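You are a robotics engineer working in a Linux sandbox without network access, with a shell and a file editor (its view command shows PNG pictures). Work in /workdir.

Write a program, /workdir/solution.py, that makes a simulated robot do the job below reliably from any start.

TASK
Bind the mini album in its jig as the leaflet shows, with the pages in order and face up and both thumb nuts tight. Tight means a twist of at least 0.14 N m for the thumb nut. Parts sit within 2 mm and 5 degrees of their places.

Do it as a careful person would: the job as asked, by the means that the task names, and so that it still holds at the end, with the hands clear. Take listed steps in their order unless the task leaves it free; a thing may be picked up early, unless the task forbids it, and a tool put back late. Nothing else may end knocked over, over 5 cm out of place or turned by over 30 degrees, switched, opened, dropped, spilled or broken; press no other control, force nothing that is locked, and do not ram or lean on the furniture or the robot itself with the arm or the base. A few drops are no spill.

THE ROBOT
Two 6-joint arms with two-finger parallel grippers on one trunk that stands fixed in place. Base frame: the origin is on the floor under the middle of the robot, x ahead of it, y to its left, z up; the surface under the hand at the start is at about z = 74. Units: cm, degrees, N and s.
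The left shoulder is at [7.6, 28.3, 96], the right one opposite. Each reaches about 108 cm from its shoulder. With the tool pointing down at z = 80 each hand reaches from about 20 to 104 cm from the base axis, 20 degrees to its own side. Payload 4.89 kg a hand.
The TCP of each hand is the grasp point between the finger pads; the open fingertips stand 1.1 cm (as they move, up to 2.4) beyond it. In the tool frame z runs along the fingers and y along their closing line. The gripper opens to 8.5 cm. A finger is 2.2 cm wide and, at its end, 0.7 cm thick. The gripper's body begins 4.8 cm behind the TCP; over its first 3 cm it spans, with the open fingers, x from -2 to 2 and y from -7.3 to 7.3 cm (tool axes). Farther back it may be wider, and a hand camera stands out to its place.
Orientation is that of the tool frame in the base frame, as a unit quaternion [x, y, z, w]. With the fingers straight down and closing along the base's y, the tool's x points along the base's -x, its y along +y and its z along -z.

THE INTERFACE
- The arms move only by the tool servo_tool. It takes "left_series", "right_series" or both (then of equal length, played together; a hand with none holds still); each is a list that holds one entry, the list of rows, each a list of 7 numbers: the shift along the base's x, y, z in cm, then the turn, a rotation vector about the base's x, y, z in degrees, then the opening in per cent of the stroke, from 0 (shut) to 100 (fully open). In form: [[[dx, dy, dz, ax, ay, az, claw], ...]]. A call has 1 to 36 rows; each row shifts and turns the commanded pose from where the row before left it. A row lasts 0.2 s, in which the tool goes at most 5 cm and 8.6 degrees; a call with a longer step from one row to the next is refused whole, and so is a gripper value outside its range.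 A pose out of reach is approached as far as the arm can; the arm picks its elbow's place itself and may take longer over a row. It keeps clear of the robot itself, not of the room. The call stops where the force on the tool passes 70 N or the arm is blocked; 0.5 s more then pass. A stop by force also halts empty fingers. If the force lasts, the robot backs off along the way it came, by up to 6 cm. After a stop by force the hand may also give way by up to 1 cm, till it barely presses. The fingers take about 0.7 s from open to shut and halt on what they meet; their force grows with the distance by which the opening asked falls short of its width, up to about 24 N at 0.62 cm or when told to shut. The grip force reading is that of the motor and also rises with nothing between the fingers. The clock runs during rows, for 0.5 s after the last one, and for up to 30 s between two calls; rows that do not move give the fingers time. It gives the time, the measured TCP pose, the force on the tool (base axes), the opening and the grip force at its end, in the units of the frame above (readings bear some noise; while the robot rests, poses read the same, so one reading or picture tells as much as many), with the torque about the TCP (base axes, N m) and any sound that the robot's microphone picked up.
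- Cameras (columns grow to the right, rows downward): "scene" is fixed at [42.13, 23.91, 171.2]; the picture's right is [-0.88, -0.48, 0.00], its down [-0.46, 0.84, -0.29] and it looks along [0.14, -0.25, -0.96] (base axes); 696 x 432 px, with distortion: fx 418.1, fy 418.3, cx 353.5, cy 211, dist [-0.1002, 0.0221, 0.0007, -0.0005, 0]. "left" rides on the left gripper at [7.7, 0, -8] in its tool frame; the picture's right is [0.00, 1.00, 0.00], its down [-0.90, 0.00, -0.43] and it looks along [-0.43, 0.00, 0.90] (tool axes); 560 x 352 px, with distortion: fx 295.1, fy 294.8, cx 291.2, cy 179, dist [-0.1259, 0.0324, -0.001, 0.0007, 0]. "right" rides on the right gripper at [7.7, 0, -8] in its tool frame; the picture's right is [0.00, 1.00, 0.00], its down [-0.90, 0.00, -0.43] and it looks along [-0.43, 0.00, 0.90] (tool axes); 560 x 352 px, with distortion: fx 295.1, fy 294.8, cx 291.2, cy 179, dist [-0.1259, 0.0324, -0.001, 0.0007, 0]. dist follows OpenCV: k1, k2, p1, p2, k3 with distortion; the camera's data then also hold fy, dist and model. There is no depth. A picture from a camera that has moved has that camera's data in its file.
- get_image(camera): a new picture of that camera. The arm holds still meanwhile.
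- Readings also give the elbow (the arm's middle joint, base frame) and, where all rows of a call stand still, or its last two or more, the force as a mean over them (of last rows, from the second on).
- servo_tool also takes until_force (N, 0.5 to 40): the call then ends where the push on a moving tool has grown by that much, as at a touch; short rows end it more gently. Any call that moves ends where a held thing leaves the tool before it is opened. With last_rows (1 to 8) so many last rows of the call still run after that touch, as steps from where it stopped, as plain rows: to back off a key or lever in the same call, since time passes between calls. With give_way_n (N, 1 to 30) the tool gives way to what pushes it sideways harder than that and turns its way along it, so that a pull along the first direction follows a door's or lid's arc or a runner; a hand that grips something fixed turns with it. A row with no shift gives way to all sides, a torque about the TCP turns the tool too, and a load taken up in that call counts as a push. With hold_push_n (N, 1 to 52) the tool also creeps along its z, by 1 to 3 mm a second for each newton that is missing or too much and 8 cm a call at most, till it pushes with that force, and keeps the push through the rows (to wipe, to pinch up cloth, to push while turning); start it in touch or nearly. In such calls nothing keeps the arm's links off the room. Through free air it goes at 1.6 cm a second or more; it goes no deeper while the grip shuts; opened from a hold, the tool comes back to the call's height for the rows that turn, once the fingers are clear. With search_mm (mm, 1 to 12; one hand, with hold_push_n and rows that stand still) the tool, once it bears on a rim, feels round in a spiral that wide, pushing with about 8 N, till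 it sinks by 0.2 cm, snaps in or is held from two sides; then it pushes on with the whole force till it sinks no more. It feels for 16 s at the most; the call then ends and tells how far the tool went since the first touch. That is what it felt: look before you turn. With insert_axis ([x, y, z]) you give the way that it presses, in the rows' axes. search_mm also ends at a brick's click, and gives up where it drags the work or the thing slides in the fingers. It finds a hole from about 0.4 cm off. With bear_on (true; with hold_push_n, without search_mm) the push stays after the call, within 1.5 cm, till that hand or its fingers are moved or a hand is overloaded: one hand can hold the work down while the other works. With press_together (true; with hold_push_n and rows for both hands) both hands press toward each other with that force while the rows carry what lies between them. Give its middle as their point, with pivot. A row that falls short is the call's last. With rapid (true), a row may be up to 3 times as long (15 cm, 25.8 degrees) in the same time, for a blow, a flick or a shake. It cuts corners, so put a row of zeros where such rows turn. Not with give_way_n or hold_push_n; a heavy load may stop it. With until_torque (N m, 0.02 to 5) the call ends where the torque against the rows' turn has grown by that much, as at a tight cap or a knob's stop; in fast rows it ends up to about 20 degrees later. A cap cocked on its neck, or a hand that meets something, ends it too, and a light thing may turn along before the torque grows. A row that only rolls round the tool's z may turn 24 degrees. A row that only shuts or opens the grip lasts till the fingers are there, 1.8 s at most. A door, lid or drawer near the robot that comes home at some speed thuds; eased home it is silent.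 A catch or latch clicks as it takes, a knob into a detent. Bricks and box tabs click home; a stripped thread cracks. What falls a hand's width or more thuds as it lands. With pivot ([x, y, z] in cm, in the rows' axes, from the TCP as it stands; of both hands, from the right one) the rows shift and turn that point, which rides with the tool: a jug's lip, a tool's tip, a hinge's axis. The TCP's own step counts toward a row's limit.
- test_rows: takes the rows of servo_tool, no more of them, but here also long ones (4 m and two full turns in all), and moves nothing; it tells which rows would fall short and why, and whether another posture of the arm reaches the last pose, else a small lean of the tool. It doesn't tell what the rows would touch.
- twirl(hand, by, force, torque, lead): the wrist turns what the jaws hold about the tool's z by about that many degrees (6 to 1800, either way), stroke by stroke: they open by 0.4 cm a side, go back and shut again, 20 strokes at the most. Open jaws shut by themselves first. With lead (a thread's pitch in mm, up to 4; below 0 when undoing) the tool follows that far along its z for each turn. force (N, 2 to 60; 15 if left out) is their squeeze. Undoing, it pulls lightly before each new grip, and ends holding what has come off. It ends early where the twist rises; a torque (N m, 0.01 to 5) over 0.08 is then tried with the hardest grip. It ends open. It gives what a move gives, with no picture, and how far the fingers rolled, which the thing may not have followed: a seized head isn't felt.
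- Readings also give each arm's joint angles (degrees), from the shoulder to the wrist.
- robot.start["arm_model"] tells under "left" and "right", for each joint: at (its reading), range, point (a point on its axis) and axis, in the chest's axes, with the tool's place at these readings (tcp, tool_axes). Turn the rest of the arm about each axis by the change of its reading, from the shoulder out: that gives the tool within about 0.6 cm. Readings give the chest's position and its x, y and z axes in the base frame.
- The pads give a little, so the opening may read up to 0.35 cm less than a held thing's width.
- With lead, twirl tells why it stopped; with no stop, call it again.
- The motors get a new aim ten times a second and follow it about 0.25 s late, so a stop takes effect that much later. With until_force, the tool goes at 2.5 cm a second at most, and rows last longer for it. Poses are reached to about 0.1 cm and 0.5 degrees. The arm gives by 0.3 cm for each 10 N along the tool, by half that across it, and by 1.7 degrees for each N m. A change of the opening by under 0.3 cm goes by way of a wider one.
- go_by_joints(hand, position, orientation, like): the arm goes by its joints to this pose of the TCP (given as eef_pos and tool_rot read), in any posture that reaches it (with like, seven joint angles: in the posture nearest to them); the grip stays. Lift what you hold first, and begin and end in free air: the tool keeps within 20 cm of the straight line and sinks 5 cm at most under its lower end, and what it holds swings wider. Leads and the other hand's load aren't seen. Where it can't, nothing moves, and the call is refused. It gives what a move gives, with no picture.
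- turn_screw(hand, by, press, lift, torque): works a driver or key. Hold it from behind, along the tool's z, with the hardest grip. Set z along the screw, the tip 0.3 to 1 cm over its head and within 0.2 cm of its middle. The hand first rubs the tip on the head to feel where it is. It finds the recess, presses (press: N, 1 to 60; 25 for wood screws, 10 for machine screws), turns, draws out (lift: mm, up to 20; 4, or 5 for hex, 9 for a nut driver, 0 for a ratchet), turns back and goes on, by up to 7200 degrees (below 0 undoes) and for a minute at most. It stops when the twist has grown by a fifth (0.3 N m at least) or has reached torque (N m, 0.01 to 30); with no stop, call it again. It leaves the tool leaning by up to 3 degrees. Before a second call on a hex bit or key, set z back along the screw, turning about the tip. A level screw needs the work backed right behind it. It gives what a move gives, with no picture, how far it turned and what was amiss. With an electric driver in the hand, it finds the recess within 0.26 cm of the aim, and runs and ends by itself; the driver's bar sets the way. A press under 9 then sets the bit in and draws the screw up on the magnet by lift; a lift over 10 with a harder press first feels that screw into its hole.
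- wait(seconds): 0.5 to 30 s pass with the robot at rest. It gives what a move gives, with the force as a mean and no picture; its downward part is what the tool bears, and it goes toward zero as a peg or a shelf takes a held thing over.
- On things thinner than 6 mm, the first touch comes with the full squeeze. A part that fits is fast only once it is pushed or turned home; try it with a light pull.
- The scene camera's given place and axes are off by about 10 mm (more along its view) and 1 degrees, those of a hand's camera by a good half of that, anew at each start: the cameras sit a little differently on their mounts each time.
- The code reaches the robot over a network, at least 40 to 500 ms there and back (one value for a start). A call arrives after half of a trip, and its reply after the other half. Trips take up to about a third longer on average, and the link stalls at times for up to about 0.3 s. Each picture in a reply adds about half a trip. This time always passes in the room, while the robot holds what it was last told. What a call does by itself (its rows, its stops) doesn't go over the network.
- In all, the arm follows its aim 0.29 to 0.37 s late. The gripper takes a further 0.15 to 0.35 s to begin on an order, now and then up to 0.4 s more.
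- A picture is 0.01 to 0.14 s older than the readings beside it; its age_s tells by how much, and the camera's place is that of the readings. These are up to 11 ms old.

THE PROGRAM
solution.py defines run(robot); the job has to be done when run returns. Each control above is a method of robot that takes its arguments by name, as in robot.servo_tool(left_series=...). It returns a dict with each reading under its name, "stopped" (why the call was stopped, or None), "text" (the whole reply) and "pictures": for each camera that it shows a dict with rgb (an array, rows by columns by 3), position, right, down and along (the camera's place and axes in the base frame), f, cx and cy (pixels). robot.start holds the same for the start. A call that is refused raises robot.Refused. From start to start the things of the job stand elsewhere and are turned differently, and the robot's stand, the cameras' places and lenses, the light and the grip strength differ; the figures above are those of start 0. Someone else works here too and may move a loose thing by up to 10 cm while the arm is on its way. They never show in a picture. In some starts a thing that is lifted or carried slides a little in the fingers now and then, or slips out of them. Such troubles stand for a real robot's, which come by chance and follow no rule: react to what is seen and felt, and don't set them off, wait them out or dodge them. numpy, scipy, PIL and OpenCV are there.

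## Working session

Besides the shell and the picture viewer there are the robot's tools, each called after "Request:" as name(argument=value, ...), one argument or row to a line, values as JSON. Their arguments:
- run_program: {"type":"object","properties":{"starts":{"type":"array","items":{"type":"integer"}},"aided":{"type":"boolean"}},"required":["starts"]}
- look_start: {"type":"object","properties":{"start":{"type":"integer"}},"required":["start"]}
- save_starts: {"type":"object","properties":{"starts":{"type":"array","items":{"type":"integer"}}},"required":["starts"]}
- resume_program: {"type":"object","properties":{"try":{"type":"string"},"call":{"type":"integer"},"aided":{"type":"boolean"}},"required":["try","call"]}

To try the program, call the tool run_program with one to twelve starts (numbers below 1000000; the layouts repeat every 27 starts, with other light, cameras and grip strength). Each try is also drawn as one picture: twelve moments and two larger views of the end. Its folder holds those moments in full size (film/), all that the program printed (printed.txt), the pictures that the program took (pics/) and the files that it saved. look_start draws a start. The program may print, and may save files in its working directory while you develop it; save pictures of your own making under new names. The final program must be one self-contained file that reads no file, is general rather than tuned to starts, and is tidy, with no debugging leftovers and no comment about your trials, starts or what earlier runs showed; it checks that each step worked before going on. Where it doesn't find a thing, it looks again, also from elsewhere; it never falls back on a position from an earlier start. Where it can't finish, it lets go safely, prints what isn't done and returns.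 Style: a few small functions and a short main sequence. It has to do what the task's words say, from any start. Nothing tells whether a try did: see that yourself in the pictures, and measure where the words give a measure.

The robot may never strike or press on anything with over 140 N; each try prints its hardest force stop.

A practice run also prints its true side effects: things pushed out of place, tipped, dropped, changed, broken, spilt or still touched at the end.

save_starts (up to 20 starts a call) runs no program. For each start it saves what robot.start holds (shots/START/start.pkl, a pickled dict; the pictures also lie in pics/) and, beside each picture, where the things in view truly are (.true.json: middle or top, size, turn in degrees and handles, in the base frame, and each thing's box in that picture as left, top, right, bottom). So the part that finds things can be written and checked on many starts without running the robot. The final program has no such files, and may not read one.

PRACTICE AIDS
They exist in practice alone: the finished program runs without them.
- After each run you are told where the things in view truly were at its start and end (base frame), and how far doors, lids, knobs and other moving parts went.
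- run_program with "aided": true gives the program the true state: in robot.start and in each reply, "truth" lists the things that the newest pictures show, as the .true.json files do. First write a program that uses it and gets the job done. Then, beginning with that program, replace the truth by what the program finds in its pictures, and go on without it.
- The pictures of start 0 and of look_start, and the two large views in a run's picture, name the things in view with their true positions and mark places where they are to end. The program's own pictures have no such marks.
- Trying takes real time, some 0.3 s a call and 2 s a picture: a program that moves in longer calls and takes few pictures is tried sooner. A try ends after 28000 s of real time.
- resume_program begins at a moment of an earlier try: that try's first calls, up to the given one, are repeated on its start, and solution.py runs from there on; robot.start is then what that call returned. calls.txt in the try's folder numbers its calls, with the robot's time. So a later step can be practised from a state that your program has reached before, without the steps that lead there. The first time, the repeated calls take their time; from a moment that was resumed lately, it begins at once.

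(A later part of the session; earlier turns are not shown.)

```bash
cd /workdir; cat src/b_vision.py
```

```text
# ---------------------------------------------------------------- pictures

COLOURS = {  # hue from, hue to, least and most saturation
    "red": (350, 374, 0.45, 1.0), "pink": (320, 362, 0.13, 0.43), "yellow": (41, 62, 0.52, 1.0),
    "blue": (210, 240, 0.42, 1.0), "teal": (155, 198, 0.33, 1.0), "wood": (10, 44, 0.17, 0.7),
    "brass": (37, 64, 0.47, 1.0), "warm": (15, 110, 0.05, 1.0)}
MAT_COLOUR = np.array([0.9, 1.0, 1.1])


class Shot:
    """A picture with its camera's pose, white balance and the region that the fingers hide."""

    def __init__(self, picture, camera=None, gain=1.0):
        self.picture = picture
        self.camera = self.given_pose(picture) if camera is None else camera
        self.size = np.array(picture["rgb"].shape[1::-1])
        self.hidden = np.zeros(picture["rgb"].shape[:2], np.uint8)
        self.tool = None
        self.balance(gain)

    @staticmethod
    def given_pose(picture):
        axes = np.array([picture["right"], picture["down"], picture["along"]], float).T
        return pose(picture["position"], Rotation.from_matrix(axes).as_rotvec(degrees=True))

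    def balance(self, gain):
        self.gain = gain
        self.rgb = (self.picture["rgb"] * gain).astype(np.float32)
        self.hsv = cv2.cvtColor(cv2.GaussianBlur(self.rgb, (0, 0), 0.7), cv2.COLOR_RGB2HSV)
        self.masks = {}

    def balance_on_mat(self, centre, reach):
        """Takes the bluer half of the greyish pixels round a place on the table to be the mat."""
        pixels, seen = self.plan(level((*centre[:2], TABLE_Z), 0), reach, 0.5, self.picture["rgb"])
        pixels = pixels[seen].astype(float)
        pixels = pixels[(pixels.min(1) > 0.55 * pixels.max(1)) & (pixels.min(1) > 45) & (pixels.max(1) < 235)]
        if len(pixels) > 200:
            ratios = pixels / pixels[:, 1:2]
            blueness = ratios[:, 2] / ratios[:, 0]
            self.balance(MAT_COLOUR / np.median(ratios[blueness >= np.median(blueness)], 0))

    def hide_fingers(self, opening):
        tip, inner = fingertip(opening), opening / 2
        for side in (-1, 1):
            for half, near, far, top, bottom in ((1.2, inner - 0.03, inner + 0.9, tip - 4.2, tip + 0.05),
                                                 (1.4, inner + 0.4, inner + 2.0, tip - 5.0, tip - 2.5),
                                                 (1.9, inner + 0.7, inner + 3.0, tip - 6.0, tip - 4.6)):
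                box = [(x, side * y, z) for x in (-half, half) for y in (near, far) for z in (top, bottom)]
                corners = np.clip(self.project(apply(self.tool, box)), -2000, 2000).astype(np.int32)
                cv2.fillConvexPoly(self.hidden, cv2.convexHull(corners), 1)

    def project(self, points, camera=None):
        local = apply(inverse(self.camera if camera is None else camera), points)
        x, y = np.moveaxis(local[..., :2] / np.maximum(local[..., 2:], 1e-3), -1, 0)
        k1, k2, p1, p2, k3 = self.picture["dist"]
        r2 = np.minimum(x * x + y * y, 4.0)
        radial = 1 + r2 * (k1 + r2 * (k2 + r2 * k3))
        u = x * radial + 2 * p1 * x * y + p2 * (r2 + 2 * x * x)
        v = y * radial + p1 * (r2 + 2 * y * y) + 2 * p2 * x * y
        return np.stack([self.picture["f"] * u + self.picture["cx"], self.picture["fy"] * v + self.picture["cy"]], -1)

    def sample(self, image, pixels):
        return map_coordinates(image, [pixels[..., 1], pixels[..., 0]], order=1, mode="nearest")

    def colours(self, pixels):
        return np.stack([self.sample(self.rgb[..., channel], pixels) for channel in range(3)], -1)

    def sees(self, pixels):
        return np.all((pixels > 1) & (pixels < self.size - 2), -1) & (self.sample(self.hidden, pixels) == 0)

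    def plan(self, frame, reach, cell, image):
        """The image laid on the xy plane of a frame (rows along y), and where the picture shows that plane."""
        steps = np.arange(-round(reach / cell), round(reach / cell) + 1) * cell
        x, y = np.meshgrid(steps, steps)
        pixels = self.project(apply(frame, np.stack([x, y, 0 * x], -1))).astype(np.float32)
        return cv2.remap(image, pixels[..., 0], pixels[..., 1], cv2.INTER_LINEAR), self.sees(pixels)

    def mask(self, colour):
        if colour not in self.masks:
            hue, saturation, value = np.moveaxis(self.hsv, -1, 0)
            if colour == "dark":
                mat = (abs(hue - 210) < 40) & (abs(saturation - 0.2) < 0.12) & (value > 50) & (self.hidden == 0)
                usual = np.median(value[mat]) if mat.sum() > 500 else 0.8 * np.median(value)
                shaded_mat = (abs(hue - 220) < 50) & (saturation > 0.11) & (value > 0.36 * usual)
                found = (value < 0.72 * usual) & (saturation < 0.33) & ~shaded_mat
            else:
                first, last, least, most = COLOURS[colour]
                found = ((hue - first) % 360 < last - first) & (saturation > least) & (saturation <= most)
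                found &= value > 25
            self.masks[colour] = found.astype(np.float32)
            if colour in ("brass", "warm"):  # bridges the highlights
                self.masks[colour] = cv2.morphologyEx(self.masks[colour], cv2.MORPH_CLOSE, np.ones((7, 7)))
        return self.masks[colour]


def pattern(kind, x, y):
    """The regions that make up a part's look, as (colour, +1 if it is there or -1 if not, region)."""
    if kind is NUT:
        radius = np.hypot(x, y)
        ring = (radius > 1.4) & (radius < 2.3)
        sectors = [("brass", -1, ring & (along > radius / 2)) for along in (x, -x, y, -y)]
        return [("brass", 1, radius < 0.95)] + sectors
    outside = np.maximum(abs(x) - kind.length / 2, abs(y) - kind.width / 2)
    body, ring = outside < -0.1, (outside > 0.1) & (outside < 0.9)
    regions = [(kind.colour, -1, ring & side) for side in
               (abs(x) > kind.length / 2, y > kind.width / 2, y < -kind.width / 2)]
    if kind.picture:
        half, low, high = kind.picture
        patch = np.maximum(abs(x) - half, abs(y - (low + high) / 2) - (high - low) / 2)
        regions.append((kind.colour, -1, patch < -0.2))
        body &= patch > 0.15
    else:
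        regions.append((kind.colour, 1, body & (abs(x) < 2.2) & (abs(y) < 1.8)))
    if kind.ground:
        regions.append((kind.ground, 1, (outside > 0.4) & (outside < 1.4)))
    return regions + [(kind.colour, 1, body & (x < 0)), (kind.colour, 1, body & (x >= 0))]


def match(shot, kind, frame, reach, turns=None, least=0.25):
    """Where the part's look fits on the xy plane of a frame, as (score, pose), the best first."""
    cell = 0.25 if reach > 15 else 0.15
    half = int((kind.length / 2 + 2.2) / cell)
    if turns is None:
        turns = [0] if kind is NUT else np.arange(0, 360 if kind.picture else 180, 5)
    x, y = np.meshgrid(*[np.arange(-half, half + 1) * cell] * 2)
    plans, best, best_turn = {}, -1.0, 0.0
    for turn in turns:
        cos, sin = np.cos(np.radians(turn)), np.sin(np.radians(turn))
        scores = []
        for colour, sign, region in pattern(kind, cos * x + sin * y, cos * y - sin * x):
            if colour not in plans:
                mask, seen = shot.plan(frame, reach + half * cell, cell, shot.mask(colour))
                plans[colour] = (2 * mask - 1) * seen
            kernel = (sign * region / region.sum()).astype(np.float32)
            scores.append(cv2.matchTemplate(plans[colour], kernel, cv2.TM_CCORR))
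        score = 0.6 * np.min(scores, 0) + 0.4 * np.mean(scores, 0)
        best_turn = np.where(score > best, turn, best_turn)
        best = np.maximum(best, score)
    found = []
    while best.max() > least and len(found) < 8:
        row, column = np.unravel_index(best.argmax(), best.shape)
        place = (np.array([column, row]) - len(best) // 2) * cell
        found.append((best[row, column], frame @ level((*place, 0), best_turn[row, column])))
        rows, columns = np.ogrid[:len(best), :len(best)]
        local = apply(level((0, 0, 0), -best_turn[row, column]),
                      np.stack(np.broadcast_arrays(columns - column, rows - row, 0), -1) * cell)
        best[(abs(local[..., 0]) < 0.9 * kind.length) & (abs(local[..., 1]) < 0.9 * kind.width)] = -1
    return found


def fitness(shot, kind, parts):
    """How well the picture's colours fit the part at each of these poses, from -1 to 1."""
    x, y = np.meshgrid(np.arange(-7, 7, 0.11), np.arange(-4, 4, 0.11))
    parts, scores = np.array(parts), []
    for colour, sign, region in pattern(kind, x, y):
        points = np.random.default_rng(0).choice(np.stack([x, y, 0 * x], -1)[region], 60)
        pixels = shot.project(points @ parts[:, :3, :3].transpose(0, 2, 1) + parts[:, None, :3, 3])
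        scores.append(np.mean(sign * (2 * shot.sample(shot.mask(colour), pixels) - 1) * shot.sees(pixels), 1))
    return 0.3 * np.min(scores, 0) + 0.7 * np.mean(scores, 0)


def search(score, part, slack, seed=0):
    """Finds a pose that may be far from the first one, by drawing poses ever closer round those that score best."""
    random = np.random.default_rng(seed)
    mean, spread = np.zeros(6), np.diag(np.square(slack))
    for _ in range(16):
        trials = random.multivariate_normal(mean, spread, 250)
        changes = np.tile(np.eye(4), (len(trials), 1, 1))
        changes[:, :3, :3], changes[:, :3, 3] = Rotation.from_rotvec(trials[:, 3:], True).as_matrix(), trials[:, :3]
        best = trials[np.argsort(score(part @ changes))[-25:]]
        mean, spread = best.mean(0), 0.4 * spread + 0.6 * np.cov(best.T)
    return part @ pose(mean[:3], mean[3:])


def holes_first(shot, kind, part):
    """Of the two ways round that a plain rectangle can lie, the one with dark spots where the holes are."""
    def brightness(frame):
        spots = holes(kind)[:, None] + 0.4 * np.array([(x, y, 0) for x in np.linspace(-1, 1, 7) for y in np.linspace(-1, 1, 7)])
        values = shot.sample(shot.hsv[..., 2], shot.project(apply(frame, spots)))
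        return np.mean(np.percentile(values, 8, axis=1) / np.percentile(values, 75, axis=1))
    return min((part, part @ level((0, 0, 0), 180)), key=brightness)


def outline(kind):
    """Points on the edges of a part's top face, with their normals that point out of the material."""
    angles = np.arange(24) * np.pi / 12
    circle = np.stack([np.cos(angles), np.sin(angles), 0 * angles], 1)
    if kind is NUT:
        return circle * kind.width / 2, circle
    a, b = kind.length / 2, kind.width / 2
    points, normals = [], []
    for side in (-1, 1):
        points += [(u, side * b, 0) for u in np.linspace(0.5 - a, a - 0.5, 20)]
        points += [(side * a, u, 0) for u in np.linspace(0.35 - b, b - 0.35, 10)]
        normals += [(0, side, 0)] * 20 + [(side, 0, 0)] * 10
    points, normals = np.array(points, float), np.array(normals, float)
    if kind is BOARD:
        free = np.where(normals[:, 0] == 0, abs(points[:, 0]) < 4.1, abs(points[:, 1]) < 1.5)
        return points[free], normals[free]
    rims = [centre + HOLE_RADIUS * circle[::2] for centre in holes(kind)]
    return np.vstack([points, *rims]), np.vstack([normals, -circle[::2], -circle[::2]])


def likeness(shot, kind, part, colours):
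    """How much colours resemble the part as this picture shows it, from 0 to 1."""
    points, normals = outline(kind)
    pixels = shot.project(apply(part, points - 0.3 * normals))
    pixels = pixels[shot.sees(pixels) & (shot.sample(shot.mask(kind.colour), pixels) > 0.9)]
    if len(pixels) < 5:
        return np.zeros(colours.shape[:-1])
    own = np.median(shot.colours(pixels), 0)
    scale = np.maximum(colours @ own / (own @ own), 1e-3)
    tint = np.linalg.norm(colours - scale[..., None] * own, axis=-1) / (0.1 * scale * np.linalg.norm(own) + 6)
    return np.exp(-tint ** 2 - (np.log(scale) / 0.55) ** 2)


def visible_outline(shot, kind, part, widest_wall):
    """The outline's points that show as a clean edge, with their pixels and their normals in the picture."""
    points, normals = outline(kind)
    pixels = shot.project(apply(part, points))
    tangent = shot.project(apply(part, points + 0.01 * np.cross((0, 0, 1), normals))) - pixels
    outward = tangent[:, ::-1] * (1, -1) / np.linalg.norm(tangent, axis=1, keepdims=True)
    outward *= np.sign(np.sum(outward * (shot.project(apply(part, points + 0.01 * normals)) - pixels), 1))[:, None]
    lower = points - (0, 0, kind.thickness)
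    lower_pixels = shot.project(apply(part, lower))
    wall = np.sum(outward * (lower_pixels - pixels), 1)
    usable = (wall < widest_wall) | (kind is NUT)
    if kind is SPACER:  # its walls are as dark as its top, so their lower edge is what shows
        on_rim = (abs(points[:, 0]) < kind.length / 2) & (abs(points[:, 1]) < kind.width / 2)
        usable |= ~on_rim | (wall > 0.8 * wall[on_rim].max())
        points, pixels = np.where(wall[:, None] > 0, lower, points), np.where(wall[:, None] > 0, lower_pixels, pixels)
    usable &= shot.sees(pixels)
    return points[usable], pixels[usable], outward[usable]


def find_edges(shot, kind, part, reach):
    """Looks `reach` pixels to both sides of the outline.

    Gives the model's points, the pixels found for them, their normals and how many were looked for."""
    points, pixels, outward = visible_outline(shot, kind, part, 0.35 if reach < 6 else 5.0)
    steps = np.arange(-reach - 3, reach + 3.01, 0.25)
    lines = pixels[:, None] + steps[None, :, None] * outward[:, None]
    colours = shot.colours(lines)
    slope = 4 * np.linalg.norm(gaussian_filter1d(colours, 3, axis=1, order=1), axis=2)
    own, seen = likeness(shot, kind, part, colours), shot.sees(lines)
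    middle, before, after = slope[:, 12:-12], slope[:, 11:-13], slope[:, 13:-11]
    merit = np.sqrt(middle) * own[:, :-24] * (1 - 0.9 * own[:, 24:])
    merit *= (middle >= before) & (middle > after) & (middle > 2.5) & seen[:, :-24] & seen[:, 24:]
    at = np.arange(len(points)), merit.argmax(1)
    bend = np.minimum(before[at] - 2 * middle[at] + after[at], -1e-6)
    offset = steps[12:-12][at[1]] + 0.125 * (before[at] - after[at]) / bend
    good = merit[at] > 0.35
    return points[good], (pixels + offset[:, None] * outward)[good], outward[good], len(points)


def edge_errors(shot, part, edges, camera=None):
    points, pixels, outward, _ = edges
    return np.sum((shot.project(apply(part, points), camera) - pixels) * outward, 1)


def refine(shot, kind, part, slack, reaches=(14, 8, 4, 2.5)):
    """Fits the outline to the picture. `slack` is the doubt in the first pose (its own axes; cm, degrees).

    Gives the pose and the share of the outline that agrees with it."""
    change = np.zeros(6)
    for reach in reaches:
        edges = find_edges(shot, kind, part @ pose(change[:3], change[3:]), reach)

        def errors(trial):
            return edge_errors(shot, part @ pose(trial[:3], trial[3:]), edges)

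        for _ in range(3):
            weight = 1 / np.sqrt(1 + (errors(change) / (reach / 5)) ** 2) / (reach / 3)
            change = least_squares(lambda trial: np.r_[errors(trial) * weight, trial / slack], change, max_nfev=4).x
    agree = np.sum(abs(errors(change)) < 1.0) / max(edges[3], 12 if kind is NUT else 25)
    return part @ pose(change[:3], change[3:]), agree


def measure(shot, kind, part, slack):
    """Like refine, but searches more widely where the outline does not fit at once."""
    near = np.minimum(slack, (1, 1, 1, 6, 6, 6))
    fits = [refine(shot, kind, part, near)]
    while max(agree for _, agree in fits) < 0.7 and len(fits) < 7:
        rough = search(lambda parts: fitness(shot, kind, parts), part, slack, len(fits))
        fits.append(refine(shot, kind, rough, near, (8, 4, 2.5)))
    return max(fits, key=lambda fit: fit[1] + fitness(shot, kind, fit[:1])[0])


def dark_and_light(shots, middles, margin=0.0):
    """For each pose of a spacer's middle, how much of its silhouettes is dark in the pictures and how much is not."""
    half, random = np.array([SPACER.length, SPACER.width, SPACER.thickness]) / 2 + margin, np.random.default_rng(0)
    areas, middles = half.prod() / half, np.array(middles)
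    normals = np.eye(3)[random.choice(3, 700, p=areas / areas.sum())] * random.choice((-1, 1), (700, 1))
    points = np.where(normals, normals, random.uniform(-1, 1, (700, 3))) * half
    turns = middles[:, :3, :3].transpose(0, 2, 1)
    points, normals, total = points @ turns + middles[:, None, :3, 3], normals @ turns, 0.0
    for shot in shots:
        rays, pixels = shot.camera[:3, 3] - points, shot.project(points)
        sizes = areas.sum() * abs(np.sum(normals * rays, -1)) / np.linalg.norm(rays, axis=-1) ** 3 * shot.sees(pixels)
        dark = shot.sample(shot.mask("dark"), pixels)
        total += np.mean(sizes * np.array([dark, 1 - dark]), -1)
    return total


def fallen_spacer(shots, guess):
    """Fits a spacer at any roll to its silhouettes. Gives the pose of its upper face, or None if it is not there."""
    def score(middles):
        return np.subtract(*dark_and_light(shots, middles))

    fits = [search(score, guess @ pose(rotvec=(roll, 0, 0)), (1, 1, 1, 25, 7, 7)) for roll in (-50, 50)]
    middle = fits[np.argmax(score(fits))]
    flat = search(score, level(middle[:3, 3], yaw_of(middle)), (0.3, 0.3, 0.3, 0, 0, 2))
    note("x strip", P(middle), P(flat), np.round(1000 * score([middle, flat]), 1))
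    if score([flat]) > 0.93 * score([middle]):
        middle = flat
    dark, light = dark_and_light(shots, [middle])[:, 0]
    dark_rim, light_rim = dark_and_light(shots, [middle], 0.4)[:, 0] - (dark, light)
    note("x dark", round(dark / (dark + light + 1e-9), 2), round(dark_rim / (dark_rim + light_rim + 1e-9), 2))
    if dark <= 1.5 * light or light_rim <= 2 * dark_rim:
        return None
    return middle @ pose(rotvec=(180 * (middle[2, 2] < 0), 0, 0)) @ pose((0, 0, SPACER.thickness / 2))


def triangulate(shots, points):
    """Where the lines of sight meet that run from each shot's camera through its point."""
    eyes = [shot.camera[:3, 3] for shot in shots]
    across = [np.eye(3) - np.outer(ray, ray) / (ray @ ray) for ray in np.subtract(points, eyes)]
    return np.linalg.solve(sum(across), sum(matrix @ eye for matrix, eye in zip(across, eyes)))


def other_end(face):
    return face @ pose((0, 0, -NUT.thickness), (180, 0, 0))


def silhouette_fit(shots, nut):
    """How well a nut at this pose fills its silhouettes, up to 1."""
    rims = apply(nut, np.vstack([outline(NUT)[0], outline(NUT)[0] - (0, 0, NUT.thickness)]))
    scores = []
    for shot in shots:
        hull = cv2.convexHull(shot.project(rims).astype(np.float32))[:, 0]
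        rays = np.linspace(hull, np.roll(hull, 1, 0), 4) - hull.mean(0)
        inner, outer = (shot.sample(shot.mask("warm"), hull.mean(0) + scale * rays).mean() for scale in (0.9, 1.15))
        scores.append(inner - outer)
    return np.mean(scores)


def lying_nut(shots, middle):
    """Fits a nut that lies on its side near a point. Gives the pose of the end that faces the last camera."""
    def end(x):
        return level(x[:3], x[3]) @ pose((NUT.thickness / 2, 0, 0), (0, 90, 0))

    fits = [minimize(lambda x: -silhouette_fit(shots, end(x)), (*middle, yaw), method="Nelder-Mead",
                     options={"initial_simplex": (*middle, yaw) + np.eye(5, 4) * (0.5, 0.5, 0.3, 25), "maxfev": 150})
            for yaw in (0, 45, 90, 135)]
    best = end(min(fits, key=lambda fit: fit.fun).x)
    return max((best, other_end(best)), key=lambda face: (shots[-1].camera - face)[:3, 3] @ face[:3, 2])


def closed_end(shot, face):
    """The pose of a nut's closed end: that of the face in view if its middle is evenly shaded, else that of the other."""
    x, y = np.mgrid[-1:1:19j, -1:1:19j]
    inside = np.hypot(x, y) <= 1
    values = shot.plan(face, 0.45, 0.05, shot.hsv[..., 2])[0][inside]
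    slopes = np.stack([x[inside], y[inside], np.ones(len(values))], 1)
    contrast = np.std(values - slopes @ np.linalg.lstsq(slopes, values, rcond=None)[0]) / values.mean()
    note("hole", round(contrast, 3))
    return face if contrast < 0.05 else other_end(face)


def calibrate(shots, board):
    """Finds the camera's true place on its hand together with the board's pose, from several views of the board."""
    views = [refine(shot, BOARD, guess, (2, 2, 1, 2, 2, 5))[0] for shot, guess in zip(shots, board)]
    edges = [find_edges(shot, BOARD, view, 2.5) for shot, view in zip(shots, views)]
    start = level((*views[0][:2, 3], TABLE_Z + REST_HEIGHT + BOARD.thickness), yaw_of(views[0]))
    slack = np.array([1, 1, 1, 2, 2, 2, 5, 5, 0.1, 10])

    def unpack(x):
        return CAMERA_MOUNT @ pose(x[:3], x[3:6]), start @ level(x[6:9], x[9])

    def errors(x):
        mount, frame = unpack(x)
        return np.concatenate([edge_errors(shot, frame, found, shot.tool @ mount) for shot, found in zip(shots, edges)])

    x = np.zeros(10)
    for scale in (100, 2, 0.7, 0.4, 0.4):
        weight = 1 / np.sqrt(1 + (errors(x) / scale) ** 2)
        x = least_squares(lambda trial: np.r_[errors(trial) * weight, trial / slack], x).x
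    return *unpack(x), np.median(abs(errors(x)))
```

```bash
cd /workdir; cat src/c_hand.py
```

```text
# ---------------------------------------------------------------- the arms

STROKE = 8.5
PAN_AXIS, SHOULDER_Z = (6.0, 42.0), 96.0
ARM_LENGTH, WRIST_ASIDE, WRIST_OUT, TOOL_LENGTH = 81.7, 13.3, 10.0, 24.2


class Trouble(Exception):
    """A step did not work."""


class Hand:
    """One arm with its gripper and camera. `tool` is the measured pose and `aim` the commanded one."""

    def __init__(self, robot, side):
        self.robot, self.side = robot, side
        self.sign = 1 if side == "left" else -1
        self.read(robot.start)
        self.aim, self.opening = self.tool, self.width
        self.mount, self.gain = CAMERA_MOUNT, 1.0
        given = Shot.given_pose(robot.start["pictures"][side]) @ inverse(CAMERA_MOUNT)
        self.picture_offset = self.tool[:3, 3] - given[:3, 3]

    @property
    def middle_yaw(self):
        return -15 * self.sign

    def read(self, reply):
        rotation = Rotation.from_quat(reply[self.side + "_tool_rot"])
        self.tool = pose(reply[self.side + "_eef_pos"], rotation.as_rotvec(degrees=True))
        self.width = reply[self.side + "_width"]
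        self.force = np.array(reply.get(self.side + "_mean force", reply[self.side + "_force"]))
        self.twist = reply[self.side + "_wrist_torque"][2]
        self.stopped = reply["stopped"]
        self.reply = {k: v for k, v in reply.items() if k != "pictures"}

    def look(self):
        picture = self.robot.get_image(camera=self.side)["pictures"][self.side]
        tool = shifted(Shot.given_pose(picture) @ inverse(CAMERA_MOUNT), self.picture_offset)
        shot = Shot(picture, tool @ self.mount, self.gain)
        shot.tool = tool
        shot.hide_fingers(self.width)
        return shot

    def spare_reach(self, tool):
        """By how much the arm could still stretch at this pose."""
        wrist = tool[:3, 3] - TOOL_LENGTH * tool[:3, 2] - (PAN_AXIS[0], self.sign * PAN_AXIS[1], SHOULDER_Z)
        pan = np.arctan2(wrist[1], wrist[0]) + self.sign * np.arcsin(min(1.0, WRIST_ASIDE / np.hypot(*wrist[:2])))
        aside = np.array([-np.sin(pan), np.cos(pan), 0])
        outward = np.cross(tool[:3, 2], aside)
        end = wrist - aside * (wrist @ aside) - WRIST_OUT * outward / np.linalg.norm(outward)
        return ARM_LENGTH - np.linalg.norm(end)

    def outward(self, place):
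        """The level direction from the shoulder to a place."""
        way = place[:2, 3] - (PAN_AXIS[0], self.sign * PAN_AXIS[1])
        return way / np.linalg.norm(way)

    def leaned(self, tool, point, spare=1.0):
        """The pose, leaned about a point away from the shoulder by as little as brings it within reach."""
        x, y = self.outward(tool)
        for angle in range(46):
            trial = turned(tool, (angle * y, -angle * x, 0), point)
            if self.spare_reach(trial) > spare:
                break
        return trial

    def lean_and_yaw(self, tool):
        """An orientation as a lean and a yaw that lies within the range of the wrist."""
        axis = np.cross((0, 0, -1), tool[:3, 2])
        lean = axis / max(np.linalg.norm(axis), 1e-9) * tilt_of(tool)
        yaw = yaw_of(pose(rotvec=-lean) @ tool @ FINGERS_DOWN)
        return np.r_[lean, (yaw - self.middle_yaw + 180) % 360 - 180 + self.middle_yaw]

    def rows(self, start, goal, step):
        first, last = self.lean_and_yaw(start), self.lean_and_yaw(goal)
        shift = goal[:3, 3] - start[:3, 3]
        count = int(max(np.linalg.norm(shift) / step, np.linalg.norm(last - first) / 7.5)) + 1
        turns = [pose(rotvec=way[:3]) @ level((0, 0, 0), way[3]) for way in np.linspace(first, last, count + 1)]
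        claw = float(np.clip(100 * self.opening / STROKE, 0, 100))
        return [[*(shift / count).tolist(), *rotvec_of(b @ inverse(a)).tolist(), claw] for a, b in zip(turns, turns[1:])]

    def send(self, rows, **guard):
        self.read(self.robot.servo_tool(**{self.side + "_series": [rows]}, **guard))

    def move(self, *goals, opening=None, step=4.0, still=0, **guard):
        """Goes through the poses, then rests for `still` rows. Tells whether nothing stopped it."""
        self.opening = self.opening if opening is None else opening
        way = [self.aim, *goals] + [goals[-1] if goals else self.aim] * still
        rows = [row for start, goal in zip(way, way[1:]) for row in self.rows(start, goal, step)]
        for first in range(0, len(rows), 36):
            self.send(rows[first:first + 36], **guard)
            if self.stopped:
                break
        self.aim = self.tool if self.stopped or "hold_push_n" in guard else way[-1]
        miss = inverse(self.aim) @ self.tool
        if np.linalg.norm(miss[:3, 3]) > 1.2 or np.linalg.norm(rotvec_of(miss)) > 3:
            note("SHORT", P(self.aim), P(self.tool))
            self.aim, self.stopped = self.tool, "it fell short"
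        return not self.stopped

    def grip(self, opening):
        return self.move(opening=opening, still=2)

    def work_down(self, goal):
        """Lowers the hand to a pose. Where it catches, it circles under a light push until it slips on."""
        circle = [(np.cos(angle), np.sin(angle), 0) for angle in np.linspace(0, 2 * np.pi, 9)]
        for radius in (0.15, 0.25, 0.15, 0.35, 0.25):
            self.move(goal, step=0.25, until_force=4)
            left = self.tool[2, 3] - goal[2, 3]
            state("work_down %.2f" % left, self)
            if not self.stopped or left < 0.2 or (self.opening and self.is_empty()):
                return True
            pushing = raised(goal, left - 0.2)
            self.move(*(shifted(pushing, radius * np.array(way)) for way in circle), pushing)
        return False

    def roll(self, yaw, opening, step=23.9, **guard):
        """Sets the grip, then turns the tool about its own axis to a yaw. Tells whether nothing stopped it."""
        self.opening = opening
        angle = self.lean_and_yaw(self.aim)[3] - yaw
        count = int(abs(angle) / step) + 1
        claw = 100 * opening / STROKE
        self.send([[0, 0, 0, 0, 0, 0, claw]] + [[0, 0, 0, *(self.aim[:3, 2] * angle / count).tolist(), claw]] * count, **guard)
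        self.aim = self.tool if self.stopped or "hold_push_n" in guard else self.aim @ pose(rotvec=(0, 0, angle))
        return not self.stopped

    def is_empty(self):
        """Whether the fingers, told to squeeze, have met nothing."""
        return self.width < self.opening + (0.25 if self.opening else 0.15)

    def home_in(self, goal, tolerance=0.05):
        """Goes on toward a pose until the readings agree with it; the joints stick by about a millimetre."""
        for _ in range(5):
            error = goal[:3, 3] - self.tool[:3, 3]
            twist = rotvec_of(goal @ inverse(self.tool))
            if np.linalg.norm(error * (1, 1, 0.5)) < tolerance and np.linalg.norm(twist) < 0.4:
                break
            self.aim = shifted(turned(self.tool, 0.25 * twist, self.tool[:3, 3]), 0.25 * error)
            if not self.move(goal, still=1):
                break
        return np.linalg.norm(goal[:3, 3] - self.tool[:3, 3]) < 0.3
```

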